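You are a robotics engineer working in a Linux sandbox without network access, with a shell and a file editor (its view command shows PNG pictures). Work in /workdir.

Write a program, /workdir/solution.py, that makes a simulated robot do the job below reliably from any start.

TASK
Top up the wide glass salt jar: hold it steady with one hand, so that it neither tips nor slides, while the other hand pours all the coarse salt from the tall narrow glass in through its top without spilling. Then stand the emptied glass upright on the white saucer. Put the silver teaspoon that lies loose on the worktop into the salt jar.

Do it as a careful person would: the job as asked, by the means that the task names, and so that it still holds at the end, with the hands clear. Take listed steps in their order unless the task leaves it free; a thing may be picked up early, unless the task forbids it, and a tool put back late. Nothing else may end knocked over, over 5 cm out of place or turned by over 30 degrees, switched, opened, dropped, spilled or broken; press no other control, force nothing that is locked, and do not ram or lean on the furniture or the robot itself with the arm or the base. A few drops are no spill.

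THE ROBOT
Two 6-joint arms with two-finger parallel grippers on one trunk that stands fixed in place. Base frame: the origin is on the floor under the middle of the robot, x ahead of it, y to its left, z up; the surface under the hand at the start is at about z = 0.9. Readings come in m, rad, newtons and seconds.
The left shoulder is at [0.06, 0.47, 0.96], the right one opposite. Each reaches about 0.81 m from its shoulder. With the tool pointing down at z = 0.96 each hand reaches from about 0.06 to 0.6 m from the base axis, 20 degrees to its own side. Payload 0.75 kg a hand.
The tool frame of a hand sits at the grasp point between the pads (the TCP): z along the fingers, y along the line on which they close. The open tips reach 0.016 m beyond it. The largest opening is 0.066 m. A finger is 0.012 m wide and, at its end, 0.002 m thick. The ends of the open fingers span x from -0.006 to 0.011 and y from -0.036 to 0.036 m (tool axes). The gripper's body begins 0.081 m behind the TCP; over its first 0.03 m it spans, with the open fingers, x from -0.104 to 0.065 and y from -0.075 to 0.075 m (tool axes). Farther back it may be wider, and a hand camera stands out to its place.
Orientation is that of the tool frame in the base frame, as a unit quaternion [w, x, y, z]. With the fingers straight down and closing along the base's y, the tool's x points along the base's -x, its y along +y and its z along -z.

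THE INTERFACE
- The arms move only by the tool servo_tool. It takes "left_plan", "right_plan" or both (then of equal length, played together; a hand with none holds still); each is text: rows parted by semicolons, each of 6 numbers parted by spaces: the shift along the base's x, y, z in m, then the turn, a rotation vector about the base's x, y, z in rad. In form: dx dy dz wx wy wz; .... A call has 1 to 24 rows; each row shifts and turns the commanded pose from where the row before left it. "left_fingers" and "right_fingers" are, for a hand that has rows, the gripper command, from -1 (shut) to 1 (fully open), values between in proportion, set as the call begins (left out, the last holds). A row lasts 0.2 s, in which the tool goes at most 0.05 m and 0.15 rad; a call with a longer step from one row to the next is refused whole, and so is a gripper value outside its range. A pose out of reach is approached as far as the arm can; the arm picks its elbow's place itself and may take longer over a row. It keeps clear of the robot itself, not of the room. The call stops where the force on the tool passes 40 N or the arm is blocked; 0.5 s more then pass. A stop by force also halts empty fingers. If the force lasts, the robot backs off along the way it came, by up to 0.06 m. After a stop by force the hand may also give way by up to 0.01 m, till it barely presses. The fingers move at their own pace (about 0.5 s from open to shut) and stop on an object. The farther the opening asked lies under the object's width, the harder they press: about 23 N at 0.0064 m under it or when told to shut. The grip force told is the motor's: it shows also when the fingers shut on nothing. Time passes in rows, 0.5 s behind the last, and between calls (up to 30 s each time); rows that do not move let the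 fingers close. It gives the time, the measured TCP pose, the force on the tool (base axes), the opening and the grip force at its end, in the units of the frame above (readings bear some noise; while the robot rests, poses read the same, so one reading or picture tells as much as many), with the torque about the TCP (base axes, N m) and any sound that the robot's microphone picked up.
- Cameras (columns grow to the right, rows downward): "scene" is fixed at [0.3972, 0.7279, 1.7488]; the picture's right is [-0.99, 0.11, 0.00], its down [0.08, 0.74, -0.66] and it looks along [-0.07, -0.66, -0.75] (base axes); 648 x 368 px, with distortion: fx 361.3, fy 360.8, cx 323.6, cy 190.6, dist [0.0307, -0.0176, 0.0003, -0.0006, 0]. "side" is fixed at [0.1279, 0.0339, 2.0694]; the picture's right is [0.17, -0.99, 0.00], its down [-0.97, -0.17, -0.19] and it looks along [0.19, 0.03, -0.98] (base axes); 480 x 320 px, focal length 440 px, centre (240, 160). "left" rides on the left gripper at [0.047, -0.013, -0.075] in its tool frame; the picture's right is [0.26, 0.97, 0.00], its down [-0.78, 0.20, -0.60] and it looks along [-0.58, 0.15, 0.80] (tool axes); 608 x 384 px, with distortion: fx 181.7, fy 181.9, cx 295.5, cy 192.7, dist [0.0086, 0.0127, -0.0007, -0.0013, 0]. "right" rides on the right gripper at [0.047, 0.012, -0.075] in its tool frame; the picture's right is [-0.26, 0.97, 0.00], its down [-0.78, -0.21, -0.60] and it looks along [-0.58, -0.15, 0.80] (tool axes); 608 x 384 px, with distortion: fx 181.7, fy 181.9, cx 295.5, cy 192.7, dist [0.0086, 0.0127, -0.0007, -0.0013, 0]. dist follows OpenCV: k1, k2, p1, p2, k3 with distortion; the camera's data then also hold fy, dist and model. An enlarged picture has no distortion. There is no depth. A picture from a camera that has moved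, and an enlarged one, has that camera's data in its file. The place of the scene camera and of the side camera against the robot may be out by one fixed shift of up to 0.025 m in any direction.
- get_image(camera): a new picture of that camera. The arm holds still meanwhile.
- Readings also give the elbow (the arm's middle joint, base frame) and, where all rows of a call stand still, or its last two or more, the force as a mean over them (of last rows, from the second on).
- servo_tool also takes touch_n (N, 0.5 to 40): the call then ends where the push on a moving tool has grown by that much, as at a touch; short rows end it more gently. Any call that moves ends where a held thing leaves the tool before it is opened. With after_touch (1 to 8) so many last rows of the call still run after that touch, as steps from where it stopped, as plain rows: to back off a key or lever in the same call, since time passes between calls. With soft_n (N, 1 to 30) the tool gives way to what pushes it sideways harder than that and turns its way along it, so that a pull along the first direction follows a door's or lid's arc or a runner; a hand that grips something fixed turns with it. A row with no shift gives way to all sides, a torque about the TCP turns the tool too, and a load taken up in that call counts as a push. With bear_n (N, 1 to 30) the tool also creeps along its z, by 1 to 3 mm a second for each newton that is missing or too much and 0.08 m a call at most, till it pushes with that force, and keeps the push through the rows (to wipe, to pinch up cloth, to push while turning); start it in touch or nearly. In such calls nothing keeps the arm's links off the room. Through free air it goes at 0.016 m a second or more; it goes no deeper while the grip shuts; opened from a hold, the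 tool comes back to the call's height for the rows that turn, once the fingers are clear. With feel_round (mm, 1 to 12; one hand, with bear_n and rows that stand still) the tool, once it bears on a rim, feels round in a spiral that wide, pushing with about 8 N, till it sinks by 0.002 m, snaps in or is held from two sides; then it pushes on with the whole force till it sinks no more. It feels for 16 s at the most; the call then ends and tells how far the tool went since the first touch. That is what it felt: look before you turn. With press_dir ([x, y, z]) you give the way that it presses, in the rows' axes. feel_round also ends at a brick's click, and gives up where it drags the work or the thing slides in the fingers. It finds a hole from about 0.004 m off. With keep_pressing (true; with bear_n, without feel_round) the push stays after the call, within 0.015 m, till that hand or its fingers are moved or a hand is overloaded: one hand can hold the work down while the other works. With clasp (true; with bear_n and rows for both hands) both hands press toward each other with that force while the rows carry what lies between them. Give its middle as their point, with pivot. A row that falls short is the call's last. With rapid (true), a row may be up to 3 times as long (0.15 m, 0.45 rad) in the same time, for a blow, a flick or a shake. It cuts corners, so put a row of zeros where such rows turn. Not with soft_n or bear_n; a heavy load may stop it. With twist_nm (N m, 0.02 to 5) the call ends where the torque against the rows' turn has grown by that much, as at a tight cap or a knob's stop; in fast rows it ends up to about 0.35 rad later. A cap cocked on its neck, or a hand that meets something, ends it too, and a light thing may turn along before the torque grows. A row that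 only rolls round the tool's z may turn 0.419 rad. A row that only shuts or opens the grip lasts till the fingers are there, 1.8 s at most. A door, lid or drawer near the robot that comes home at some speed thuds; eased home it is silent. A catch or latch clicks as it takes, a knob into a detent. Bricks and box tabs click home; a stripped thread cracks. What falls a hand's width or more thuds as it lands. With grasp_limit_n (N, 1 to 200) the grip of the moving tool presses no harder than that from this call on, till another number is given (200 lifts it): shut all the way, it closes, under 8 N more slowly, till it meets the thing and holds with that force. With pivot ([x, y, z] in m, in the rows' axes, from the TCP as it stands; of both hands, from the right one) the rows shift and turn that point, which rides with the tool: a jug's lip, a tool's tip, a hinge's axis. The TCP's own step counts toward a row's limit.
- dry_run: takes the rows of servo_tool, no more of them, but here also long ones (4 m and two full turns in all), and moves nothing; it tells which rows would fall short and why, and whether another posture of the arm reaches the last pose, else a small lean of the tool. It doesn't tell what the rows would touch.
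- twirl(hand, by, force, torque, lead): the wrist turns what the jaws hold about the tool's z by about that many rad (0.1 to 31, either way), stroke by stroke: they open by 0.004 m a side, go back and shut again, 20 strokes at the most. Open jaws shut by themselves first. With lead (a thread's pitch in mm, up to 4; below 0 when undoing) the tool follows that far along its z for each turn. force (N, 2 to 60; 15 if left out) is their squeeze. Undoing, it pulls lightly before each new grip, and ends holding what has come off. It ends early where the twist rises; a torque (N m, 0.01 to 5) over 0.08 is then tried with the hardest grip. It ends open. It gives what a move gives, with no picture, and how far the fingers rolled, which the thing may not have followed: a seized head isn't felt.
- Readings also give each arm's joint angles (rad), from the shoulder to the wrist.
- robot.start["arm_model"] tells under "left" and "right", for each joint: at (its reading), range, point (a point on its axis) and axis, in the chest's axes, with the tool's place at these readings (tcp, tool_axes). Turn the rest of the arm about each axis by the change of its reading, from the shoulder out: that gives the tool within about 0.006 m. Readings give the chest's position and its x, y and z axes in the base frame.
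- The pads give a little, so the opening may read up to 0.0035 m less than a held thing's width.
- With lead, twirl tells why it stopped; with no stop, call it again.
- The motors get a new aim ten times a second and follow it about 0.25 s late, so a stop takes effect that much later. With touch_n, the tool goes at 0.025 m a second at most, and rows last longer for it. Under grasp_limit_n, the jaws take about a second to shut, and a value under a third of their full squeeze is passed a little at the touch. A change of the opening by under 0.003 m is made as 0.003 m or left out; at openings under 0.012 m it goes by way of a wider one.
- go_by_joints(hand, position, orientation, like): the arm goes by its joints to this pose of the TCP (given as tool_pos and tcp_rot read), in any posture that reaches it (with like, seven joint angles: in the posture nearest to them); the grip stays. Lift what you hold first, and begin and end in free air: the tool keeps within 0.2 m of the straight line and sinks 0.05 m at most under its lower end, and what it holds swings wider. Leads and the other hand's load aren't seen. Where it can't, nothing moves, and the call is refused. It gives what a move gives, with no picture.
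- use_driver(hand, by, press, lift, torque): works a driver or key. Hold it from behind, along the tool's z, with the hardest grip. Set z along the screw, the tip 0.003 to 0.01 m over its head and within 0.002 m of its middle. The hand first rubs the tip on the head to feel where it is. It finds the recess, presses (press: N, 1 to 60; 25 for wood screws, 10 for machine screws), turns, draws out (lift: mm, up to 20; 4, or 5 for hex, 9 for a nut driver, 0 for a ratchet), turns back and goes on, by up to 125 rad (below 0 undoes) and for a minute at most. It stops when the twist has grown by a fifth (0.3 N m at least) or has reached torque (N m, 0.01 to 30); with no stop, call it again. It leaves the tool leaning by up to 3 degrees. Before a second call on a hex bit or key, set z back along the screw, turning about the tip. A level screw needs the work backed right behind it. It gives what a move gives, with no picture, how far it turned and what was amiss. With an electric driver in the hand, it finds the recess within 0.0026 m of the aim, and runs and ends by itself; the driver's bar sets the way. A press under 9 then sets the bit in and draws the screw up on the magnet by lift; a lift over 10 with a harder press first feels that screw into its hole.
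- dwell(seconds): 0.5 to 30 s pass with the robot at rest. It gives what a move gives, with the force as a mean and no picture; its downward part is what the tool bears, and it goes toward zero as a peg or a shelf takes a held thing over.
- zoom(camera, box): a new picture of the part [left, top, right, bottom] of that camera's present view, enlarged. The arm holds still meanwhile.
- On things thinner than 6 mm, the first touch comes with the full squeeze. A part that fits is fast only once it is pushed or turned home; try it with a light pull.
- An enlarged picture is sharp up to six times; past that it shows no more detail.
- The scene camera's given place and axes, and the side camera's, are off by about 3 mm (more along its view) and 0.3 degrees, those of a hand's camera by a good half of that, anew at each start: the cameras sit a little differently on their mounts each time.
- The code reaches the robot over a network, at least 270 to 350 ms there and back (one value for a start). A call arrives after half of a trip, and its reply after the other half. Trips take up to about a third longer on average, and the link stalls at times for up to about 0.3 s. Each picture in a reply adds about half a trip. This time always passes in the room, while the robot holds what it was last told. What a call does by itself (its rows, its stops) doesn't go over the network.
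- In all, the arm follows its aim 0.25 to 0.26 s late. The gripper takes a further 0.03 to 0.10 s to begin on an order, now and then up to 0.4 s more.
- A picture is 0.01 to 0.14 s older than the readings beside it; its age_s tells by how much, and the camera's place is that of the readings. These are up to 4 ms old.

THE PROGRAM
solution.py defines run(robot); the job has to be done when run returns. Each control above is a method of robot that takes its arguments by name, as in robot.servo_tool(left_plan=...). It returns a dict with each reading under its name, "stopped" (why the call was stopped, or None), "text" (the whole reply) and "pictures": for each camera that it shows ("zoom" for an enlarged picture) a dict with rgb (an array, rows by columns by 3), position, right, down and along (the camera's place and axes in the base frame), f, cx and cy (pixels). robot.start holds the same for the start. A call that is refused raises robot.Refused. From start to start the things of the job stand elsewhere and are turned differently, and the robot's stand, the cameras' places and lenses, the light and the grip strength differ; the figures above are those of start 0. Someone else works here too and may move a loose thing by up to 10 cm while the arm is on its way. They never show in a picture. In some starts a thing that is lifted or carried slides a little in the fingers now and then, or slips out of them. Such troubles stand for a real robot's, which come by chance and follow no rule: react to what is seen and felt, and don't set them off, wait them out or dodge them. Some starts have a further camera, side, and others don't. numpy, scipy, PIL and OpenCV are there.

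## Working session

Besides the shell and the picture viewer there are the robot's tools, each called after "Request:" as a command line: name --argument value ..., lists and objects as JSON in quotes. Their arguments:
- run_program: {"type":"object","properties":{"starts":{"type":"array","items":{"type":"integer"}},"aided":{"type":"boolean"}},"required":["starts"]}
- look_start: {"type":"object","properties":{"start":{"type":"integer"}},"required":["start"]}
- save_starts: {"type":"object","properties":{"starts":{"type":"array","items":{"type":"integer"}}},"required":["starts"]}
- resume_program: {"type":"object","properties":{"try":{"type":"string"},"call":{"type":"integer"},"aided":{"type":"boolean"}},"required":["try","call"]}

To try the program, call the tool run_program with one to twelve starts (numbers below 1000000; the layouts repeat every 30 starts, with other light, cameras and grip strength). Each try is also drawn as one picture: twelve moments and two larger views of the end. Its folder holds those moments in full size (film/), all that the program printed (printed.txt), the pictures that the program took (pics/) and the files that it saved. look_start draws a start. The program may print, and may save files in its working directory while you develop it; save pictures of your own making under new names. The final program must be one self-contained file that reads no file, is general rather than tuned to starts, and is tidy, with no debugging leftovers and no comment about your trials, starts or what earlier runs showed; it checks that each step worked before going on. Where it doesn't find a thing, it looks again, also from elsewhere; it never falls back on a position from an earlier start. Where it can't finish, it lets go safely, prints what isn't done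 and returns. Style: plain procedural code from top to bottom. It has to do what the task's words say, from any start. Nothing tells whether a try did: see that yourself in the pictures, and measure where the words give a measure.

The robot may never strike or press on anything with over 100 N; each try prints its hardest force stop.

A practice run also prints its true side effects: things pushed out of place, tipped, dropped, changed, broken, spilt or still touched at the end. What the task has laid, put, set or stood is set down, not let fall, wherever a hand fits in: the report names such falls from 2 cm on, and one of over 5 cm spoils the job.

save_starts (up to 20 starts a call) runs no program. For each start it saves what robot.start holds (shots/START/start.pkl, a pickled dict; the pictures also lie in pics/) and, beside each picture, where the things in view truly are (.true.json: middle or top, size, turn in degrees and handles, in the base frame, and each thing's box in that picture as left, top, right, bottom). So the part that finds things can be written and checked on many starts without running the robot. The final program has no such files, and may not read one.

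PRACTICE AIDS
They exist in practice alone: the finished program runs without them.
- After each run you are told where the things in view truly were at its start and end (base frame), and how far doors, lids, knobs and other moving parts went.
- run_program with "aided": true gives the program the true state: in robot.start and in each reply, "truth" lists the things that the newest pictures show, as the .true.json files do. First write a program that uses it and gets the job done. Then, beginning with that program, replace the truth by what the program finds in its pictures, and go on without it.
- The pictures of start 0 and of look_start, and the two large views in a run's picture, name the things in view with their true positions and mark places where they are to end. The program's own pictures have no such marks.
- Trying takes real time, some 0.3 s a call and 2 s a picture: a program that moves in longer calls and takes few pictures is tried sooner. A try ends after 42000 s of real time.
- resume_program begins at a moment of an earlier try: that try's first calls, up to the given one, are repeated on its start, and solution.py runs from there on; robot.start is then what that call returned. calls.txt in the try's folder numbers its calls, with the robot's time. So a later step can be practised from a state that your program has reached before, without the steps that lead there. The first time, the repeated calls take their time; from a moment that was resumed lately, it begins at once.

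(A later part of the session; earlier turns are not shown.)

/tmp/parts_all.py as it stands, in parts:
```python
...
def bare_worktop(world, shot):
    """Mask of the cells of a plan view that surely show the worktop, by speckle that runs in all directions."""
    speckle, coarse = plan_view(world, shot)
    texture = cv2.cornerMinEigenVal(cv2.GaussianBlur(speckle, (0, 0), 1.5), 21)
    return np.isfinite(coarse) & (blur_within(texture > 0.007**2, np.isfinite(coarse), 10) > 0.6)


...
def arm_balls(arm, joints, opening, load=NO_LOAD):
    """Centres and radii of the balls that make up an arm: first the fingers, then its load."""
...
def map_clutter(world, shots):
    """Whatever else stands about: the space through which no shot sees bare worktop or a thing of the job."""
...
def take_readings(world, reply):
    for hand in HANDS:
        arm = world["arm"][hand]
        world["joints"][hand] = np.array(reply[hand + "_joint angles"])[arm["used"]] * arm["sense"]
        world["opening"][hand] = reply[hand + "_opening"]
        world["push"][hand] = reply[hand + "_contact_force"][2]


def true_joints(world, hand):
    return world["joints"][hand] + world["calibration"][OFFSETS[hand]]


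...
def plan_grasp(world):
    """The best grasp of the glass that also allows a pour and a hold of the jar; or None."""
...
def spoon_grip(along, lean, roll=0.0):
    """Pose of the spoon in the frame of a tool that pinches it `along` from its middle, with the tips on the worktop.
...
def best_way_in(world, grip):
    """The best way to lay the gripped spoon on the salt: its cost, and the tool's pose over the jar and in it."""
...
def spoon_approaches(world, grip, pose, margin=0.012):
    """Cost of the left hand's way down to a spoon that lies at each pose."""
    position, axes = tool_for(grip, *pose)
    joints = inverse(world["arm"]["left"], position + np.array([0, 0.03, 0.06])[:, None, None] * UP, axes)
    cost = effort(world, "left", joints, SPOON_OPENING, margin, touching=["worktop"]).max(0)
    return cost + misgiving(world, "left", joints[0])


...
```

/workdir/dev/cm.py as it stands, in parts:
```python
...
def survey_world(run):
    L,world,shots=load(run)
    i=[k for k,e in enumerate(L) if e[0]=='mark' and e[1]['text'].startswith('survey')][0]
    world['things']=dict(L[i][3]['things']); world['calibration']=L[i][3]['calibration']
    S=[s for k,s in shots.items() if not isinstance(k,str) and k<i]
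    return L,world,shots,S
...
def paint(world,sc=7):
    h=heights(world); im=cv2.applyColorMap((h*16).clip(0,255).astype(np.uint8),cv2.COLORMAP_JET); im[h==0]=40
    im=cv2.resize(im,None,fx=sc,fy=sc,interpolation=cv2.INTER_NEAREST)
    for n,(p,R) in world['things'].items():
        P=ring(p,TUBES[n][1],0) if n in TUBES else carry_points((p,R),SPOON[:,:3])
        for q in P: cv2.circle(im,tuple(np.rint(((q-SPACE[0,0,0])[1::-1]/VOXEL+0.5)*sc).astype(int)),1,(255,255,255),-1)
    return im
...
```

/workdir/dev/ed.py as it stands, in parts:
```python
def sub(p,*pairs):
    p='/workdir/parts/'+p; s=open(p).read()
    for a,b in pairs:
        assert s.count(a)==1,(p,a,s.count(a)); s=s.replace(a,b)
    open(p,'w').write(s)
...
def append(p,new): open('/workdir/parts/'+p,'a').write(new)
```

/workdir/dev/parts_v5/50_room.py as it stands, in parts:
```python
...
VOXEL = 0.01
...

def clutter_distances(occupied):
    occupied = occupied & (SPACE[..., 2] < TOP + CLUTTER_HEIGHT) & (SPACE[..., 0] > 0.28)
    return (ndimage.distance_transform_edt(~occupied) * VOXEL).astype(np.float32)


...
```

View /workdir/v/m1.png

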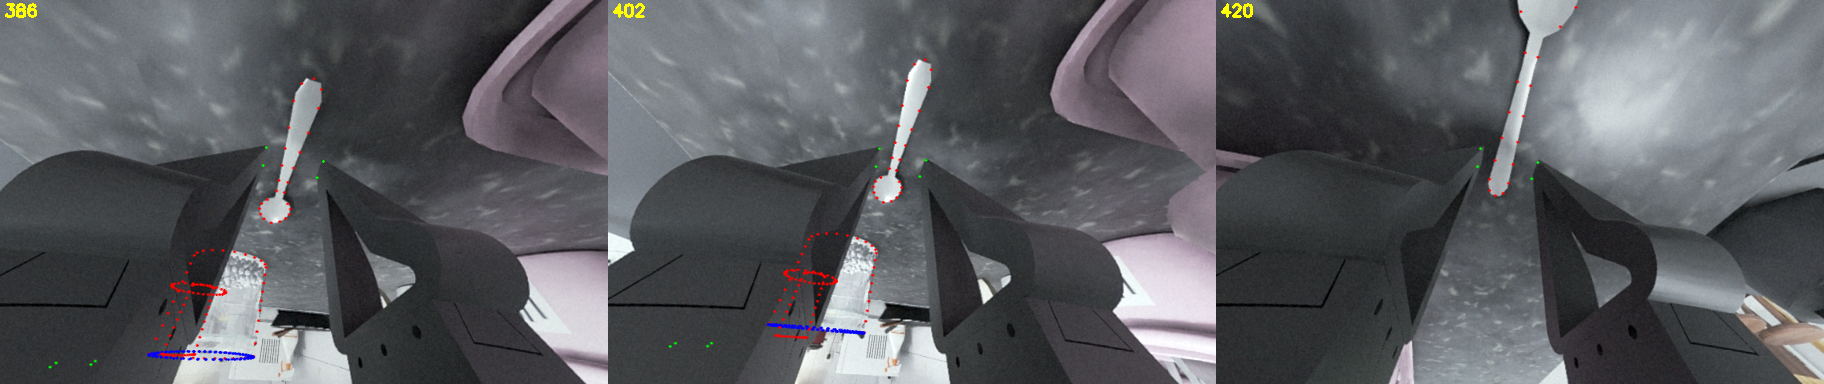

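View /workdir/v/m2.png

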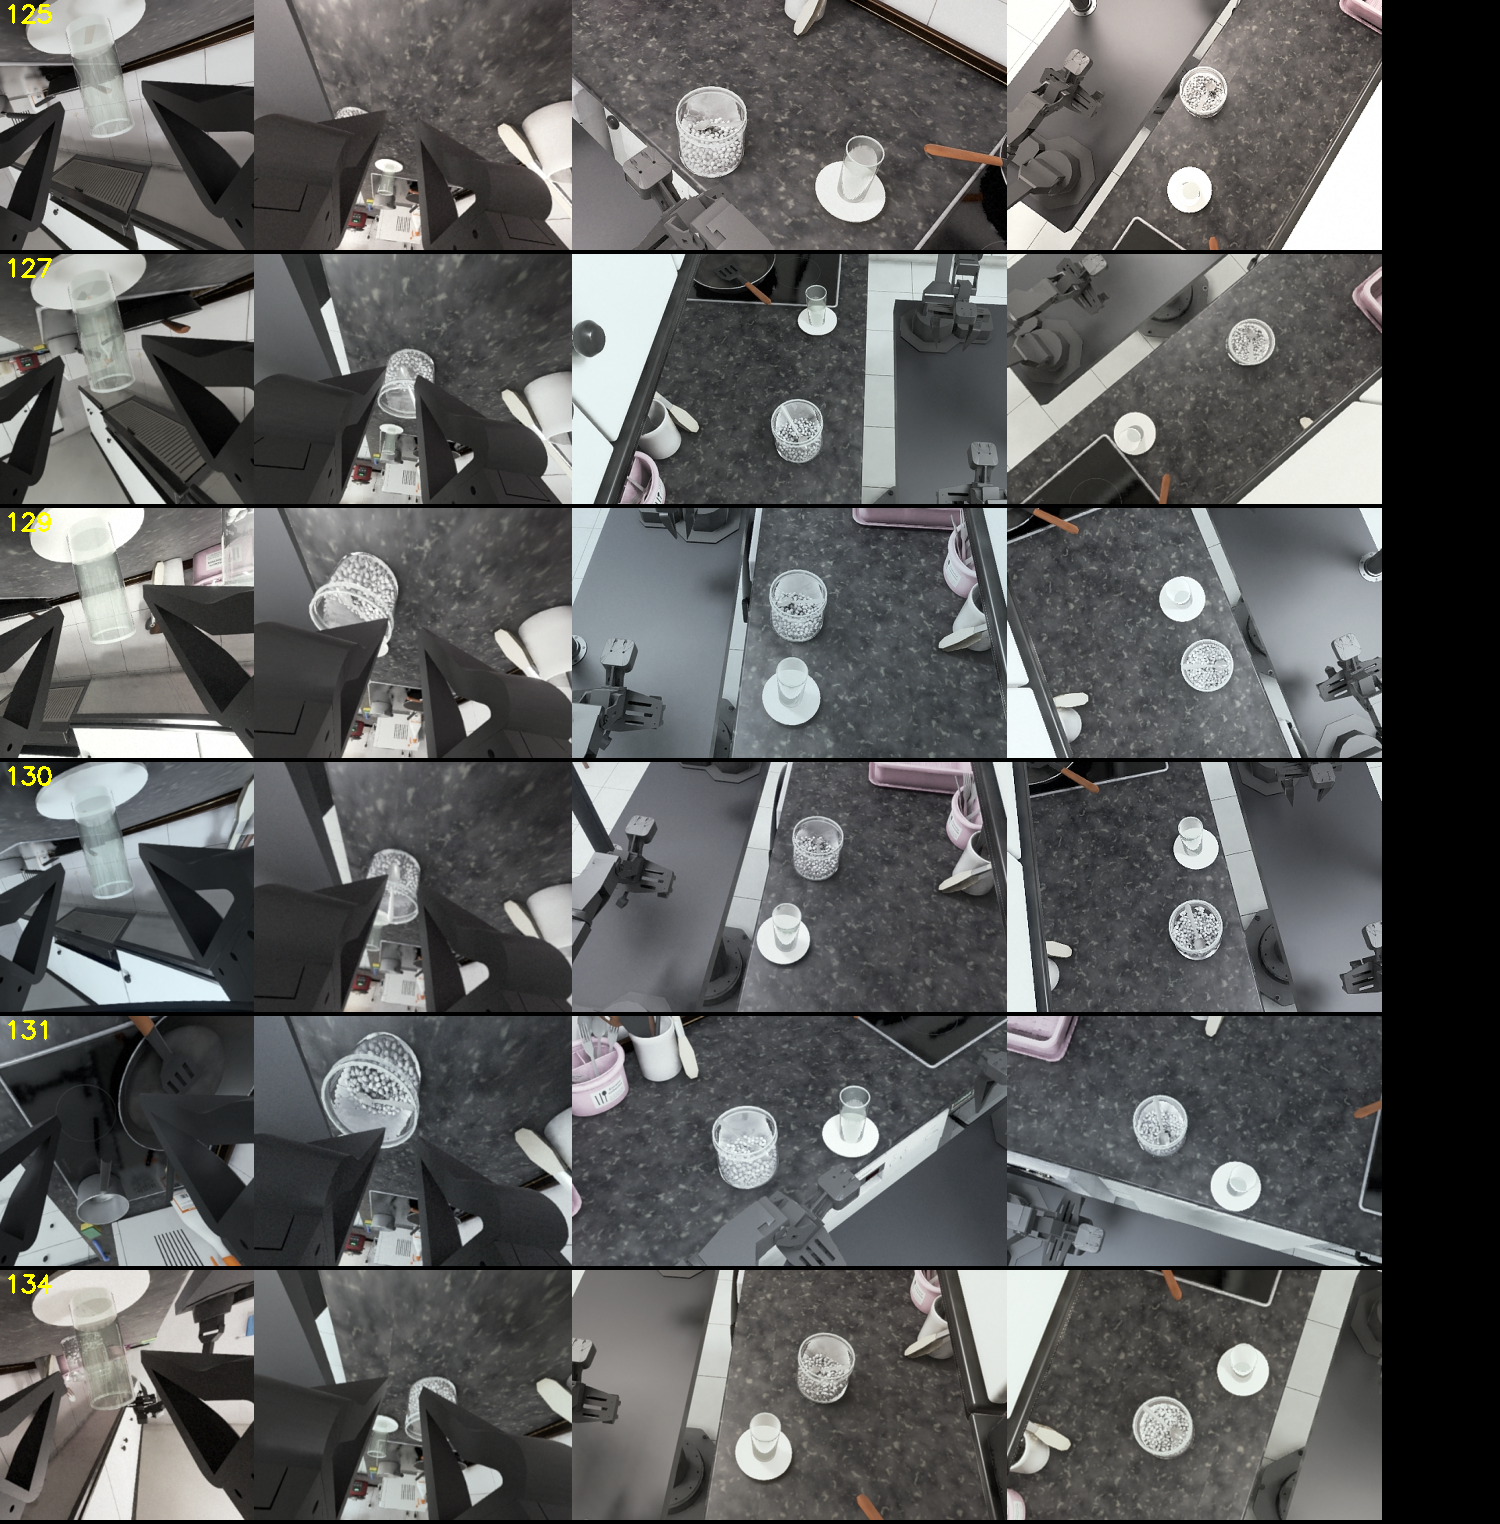

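```bash
cd /workdir/dev; cat > q4.py <<'EOF'
from cm import *
L,world,shots,S=survey_world('034_start131')
for s in S: s['bare']=bare_worktop(world,s)
map_clutter(world,S)
world['things']=dict(L[388][3]['things'])
im=paint(world,14)
for i,col in ((391,(0,255,255)),(429,(0,255,0))):
    take_readings(world,L[i][2])
    c,r=arm_balls(world['arm']['left'],true_joints(world,'left'),0.03)
    v=np.clip(np.rint((c-SPACE[0,0,0])/VOXEL),0,np.array(SPACE.shape[:3])-1).astype(int)
    g=world['clutter'][v[:,0],v[:,1],v[:,2]]-r; k=g.argmin(); print(i,k,c[k].round(3).tolist(),r[k],g[k].round(4))
    for q,rr in zip(c[20:-10],r[20:-10]): cv2.circle(im,tuple(np.rint(((q-SPACE[0,0,0])[1::-1]/VOXEL+0.5)*14).astype(int)),int(rr/VOXEL*14),col,1)
occ=world['clutter']==0
for z in range(0,14,2):
    print('z',round(SPACE[0,0,z,2],2),[ (round(SPACE[0,j,0,1],2), round(SPACE[20+occ[20:,j,z].argmax(),0,0,0],2)) for j in range(103,114,2)])
cv2.imwrite('/workdir/v/m1.png',im[100:700,1100:][::-1,::-1])
for (along, lean), roll in itertools.product(SPOON_GRIPS, (0, np.pi)):
    grip = spoon_grip(along, lean, roll)
    cost = spoon_approaches(world, grip, world["things"]["spoon"])[0]
    if cost<15: print(along,round(lean/DEG),round(roll),round(cost,2),round(best_way_in(world,grip)[0],2))
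EOF
python3 q4.py | sed 's/np.float64//g'
```

```text
391 24 [0.4819999933242798, 0.4440000057220459, 1.0169999599456787] 0.022 0.0112
429 20 [0.48100000619888306, 0.4359999895095825, 1.003000020980835] 0.022 0.0063
z 0.91 [((0.41), (0.81)), ((0.43), (0.81)), ((0.45), (0.81)), ((0.47), (0.59)), ((0.49), (0.58)), ((0.51), (0.57))]
z 0.93 [((0.41), (0.79)), ((0.43), (0.79)), ((0.45), (0.77)), ((0.47), (0.52)), ((0.49), (0.48)), ((0.51), (0.48))]
z 0.95 [((0.41), (0.77)), ((0.43), (0.77)), ((0.45), (0.75)), ((0.47), (0.48)), ((0.49), (0.48)), ((0.51), (0.48))]
z 0.97 [((0.41), (0.75)), ((0.43), (0.75)), ((0.45), (0.74)), ((0.47), (0.49)), ((0.49), (0.48)), ((0.51), (0.48))]
z 0.99 [((0.41), (0.73)), ((0.43), (0.73)), ((0.45), (0.71)), ((0.47), (0.49)), ((0.49), (0.48)), ((0.51), (0.48))]
z 1.01 [((0.41), (0.71)), ((0.43), (0.71)), ((0.45), (0.7)), ((0.47), (0.49)), ((0.49), (0.49)), ((0.51), (0.49))]
z 1.03 [((0.41), (0.69)), ((0.43), (0.69)), ((0.45), (0.67)), ((0.47), (0.5)), ((0.49), (0.49)), ((0.51), (0.49))]
-0.04 4 0 0.17 6.26
-0.04 4 3 2.59 4.12
-0.04 15 0 2.59 2.87
-0.022 -30 0 0.01 28.9
-0.022 -30 3 0.0 26.51
-0.022 -15 0 0.0 8.69
-0.022 -15 3 0.02 8.38
-0.022 4 0 0.04 7.35
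-0.022 4 3 0.17 6.94
-0.022 15 0 0.71 6.26
-0.022 15 3 2.59 4.26
-0.022 30 0 6.96 2.71
0 -30 0 0.11 38.34
0 -30 3 0.0 28.9
0 -15 0 0.0 28.9
0 -15 3 0.0 23.84
0 4 0 0.0 25.34
0 4 3 0.02 12.27
0 15 0 0.01 10.16
0 15 3 0.17 6.98
0 30 0 0.71 6.26
0 30 3 2.59 5.42
0 45 0 6.96 4.27
```

View /workdir/v/m1.png

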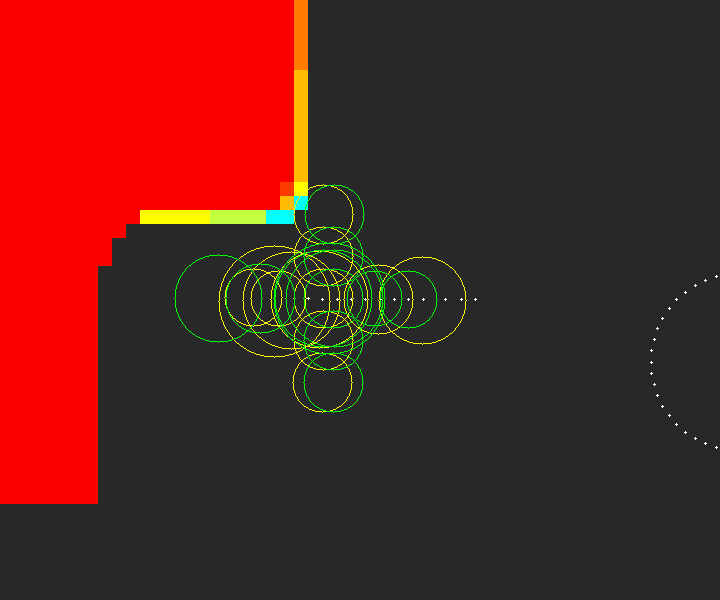

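```bash
cd /workdir/dev; cat > q5.py <<'EOF'
from cm import *
rng=np.random.default_rng(0)
for run in sys.argv[1:]:
    L,world,shots,S=survey_world(run)
    for s in S: s['bare']=bare_worktop(world,s)
    map_clutter(world,S); base=world['clutter'].copy(); out=[]
    take_readings(world,L[S[-1]['index']-3][2] if 'time' in L[S[-1]['index']-3][2] else L[0][2])
    for cut in (0,0.007):
        world['clutter']=base-cut
        p=plan_grasp(world)
        c=[]
        for (along, lean), roll in itertools.product(SPOON_GRIPS, (0, np.pi)):
            grip = spoon_grip(along, lean, roll)
            cost = spoon_approaches(world, grip, world["things"]["spoon"])[0]
            if cost<15: c.append((round(float(cost+lean**2 + 2 * (lean < 0) + 20 * along + min(best_way_in(world, grip)[0], AWKWARD)),1),round(float(cost),1),along,round(lean/DEG)))
        out.append((p and round(float(p['cost']),1),min(c,default=None)))
    print(run,out,flush=True)
EOF
R=($(cd ../runs; ls -d 030_* 031_* 033_* 034_*)); (timeout 560 python3 q5.py ${R[@]:0:18} > /tmp/a.txt &  timeout 560 python3 q5.py ${R[@]:18} > /tmp/b.txt; wait); cat /tmp/a.txt /tmp/b.txt
```

```text
030_start43 [(4.1, (5.7, 0.3, -0.04, 4)), (4.1, (6.3, 0.8, -0.04, 4))]
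030_start49 [(11.9, (10.9, 0.0, -0.022, -15)), (11.9, (10.9, 0.0, -0.022, -15))]
030_start51 [(4.0, (9.8, 2.8, 0, 15)), (4.0, (9.8, 2.8, 0, 15))]
030_start55 [(3.9, (2.2, 0.1, -0.04, 15)), (3.9, (2.2, 0.1, -0.04, 15))]
030_start57 [(8.0, (2.5, 1.5, -0.04, 15)), (8.0, (2.5, 1.5, -0.04, 15))]
030_start61 [(4.2, (3.0, 1.9, -0.04, 15)), (4.2, (7.3, 6.3, -0.04, 15))]
030_start62 [(10.8, (2.3, 0.1, -0.04, 15)), (10.8, (2.3, 0.1, -0.04, 15))]
030_start63 [(4.0, (2.5, 0.3, -0.04, 15)), (4.0, (2.5, 0.3, -0.04, 15))]
030_start64 [(5.8, (1.9, 0.9, -0.04, 15)), (5.8, (2.1, 0.0, -0.04, 15))]
030_start66 [(4.9, (2.2, 0.0, -0.04, 15)), (5.0, (2.2, 0.0, -0.04, 15))]
031_start102 [(4.2, None), (4.2, None)]
031_start107 [(4.3, (1.0, 0.0, -0.04, 15)), (4.3, (1.0, 0.0, -0.04, 15))]
031_start109 [(11.7, (10.9, 0.0, -0.022, -15)), (11.7, (10.9, 0.0, -0.022, -15))]
031_start115 [(3.9, (2.2, 0.1, -0.04, 15)), (3.9, (2.2, 0.1, -0.04, 15))]
031_start116 [(4.3, (1.8, 0.7, -0.04, 15)), (4.3, (2.5, 0.3, -0.04, 15))]
031_start119 [(5.9, (2.5, 0.6, -0.04, 15)), (5.9, (2.5, 0.6, -0.04, 15))]
031_start90 [(6.5, (23.8, 1.5, 0, -30)), (6.5, (27.0, 4.8, 0, -30))]
031_start98 [(5.6, (19.0, 8.7, -0.022, -15)), (5.6, (22.3, 0.0, 0, -30))]
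033_start102 [(4.2, (1.2, 0.0, -0.04, 30)), (4.2, (1.2, 0.0, -0.04, 30))]
033_start115 [(3.9, (2.2, 0.1, -0.04, 15)), (3.9, (2.2, 0.1, -0.04, 15))]
033_start120 [(6.4, (7.1, 1.7, -0.04, 4)), (6.4, (7.9, 1.0, -0.022, 4))]
033_start128 [(5.5, (6.1, 0.6, -0.04, 4)), (5.5, (7.0, 0.1, -0.022, 4))]
033_start132 [(4.2, (1.2, 0.0, -0.04, 30)), (4.2, (1.2, 0.0, -0.04, 30))]
033_start98 [(5.6, (6.1, 0.6, -0.04, 4)), (5.6, (7.0, 0.1, -0.022, 4))]
034_start125 [(6.5, (1.2, 0.2, -0.04, 15)), (6.5, (1.2, 0.2, -0.04, 15))]
034_start127 [(4.3, (1.6, 0.0, -0.04, 15)), (4.3, (1.6, 0.0, -0.04, 15))]
034_start129 [(4.1, (1.2, 0.0, -0.04, 30)), (4.1, (1.2, 0.0, -0.04, 30))]
034_start130 [(4.1, (1.0, 0.0, -0.04, 15)), (4.1, (1.0, 0.0, -0.04, 15))]
034_start131 [(4.0, (4.7, 2.6, -0.04, 15)), (4.0, (6.0, 0.5, -0.04, 4))]
034_start134 [(5.0, (5.4, 0.0, -0.04, 15)), (5.2, (5.4, 0.0, -0.04, 15))]
034_start135 [(4.2, (1.9, 0.0, -0.04, 15)), (4.2, (1.9, 0.0, -0.04, 15))]
034_start136 [(4.3, (2.1, 0.0, -0.04, 15)), (4.3, (2.1, 0.0, -0.04, 15))]
034_start138 [(5.1, (3.0, 0.1, -0.04, 15)), (5.1, (3.0, 0.1, -0.04, 15))]
034_start140 [(4.4, (1.5, 0.3, -0.04, 30)), (4.4, (2.2, 0.0, -0.04, 15))]
034_start142 [(4.1, (1.9, 0.0, -0.04, 15)), (4.1, (1.9, 0.0, -0.04, 15))]
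034_start143 [(6.6, (3.0, 0.0, -0.04, 15)), (6.6, (3.0, 0.0, -0.04, 15))]
```

```bash
cd /workdir/dev; python3 - <<'EOF'
from ed import *
sub('50_room.py',("""def clutter_distances(occupied):
""",'''def clutter_distances(occupied):
    """Distance from each voxel to the nearest edge of an occupied one."""
'''),("""(ndimage.distance_transform_edt(~occupied) * VOXEL).astype""","""((ndimage.distance_transform_edt(~occupied) - 0.7) * VOXEL).astype"""))
EOF
sed -i "s/occ=world\['clutter'\]==0/occ=world['clutter']<=0/" cm.py; python3 endv.py 034_start135 034_start136 034_start138 034_start140 034_start142 034_start143; cd ..; awk 'length>120' parts/*.py; ./build.sh
```

```text
1810 solution.py
```

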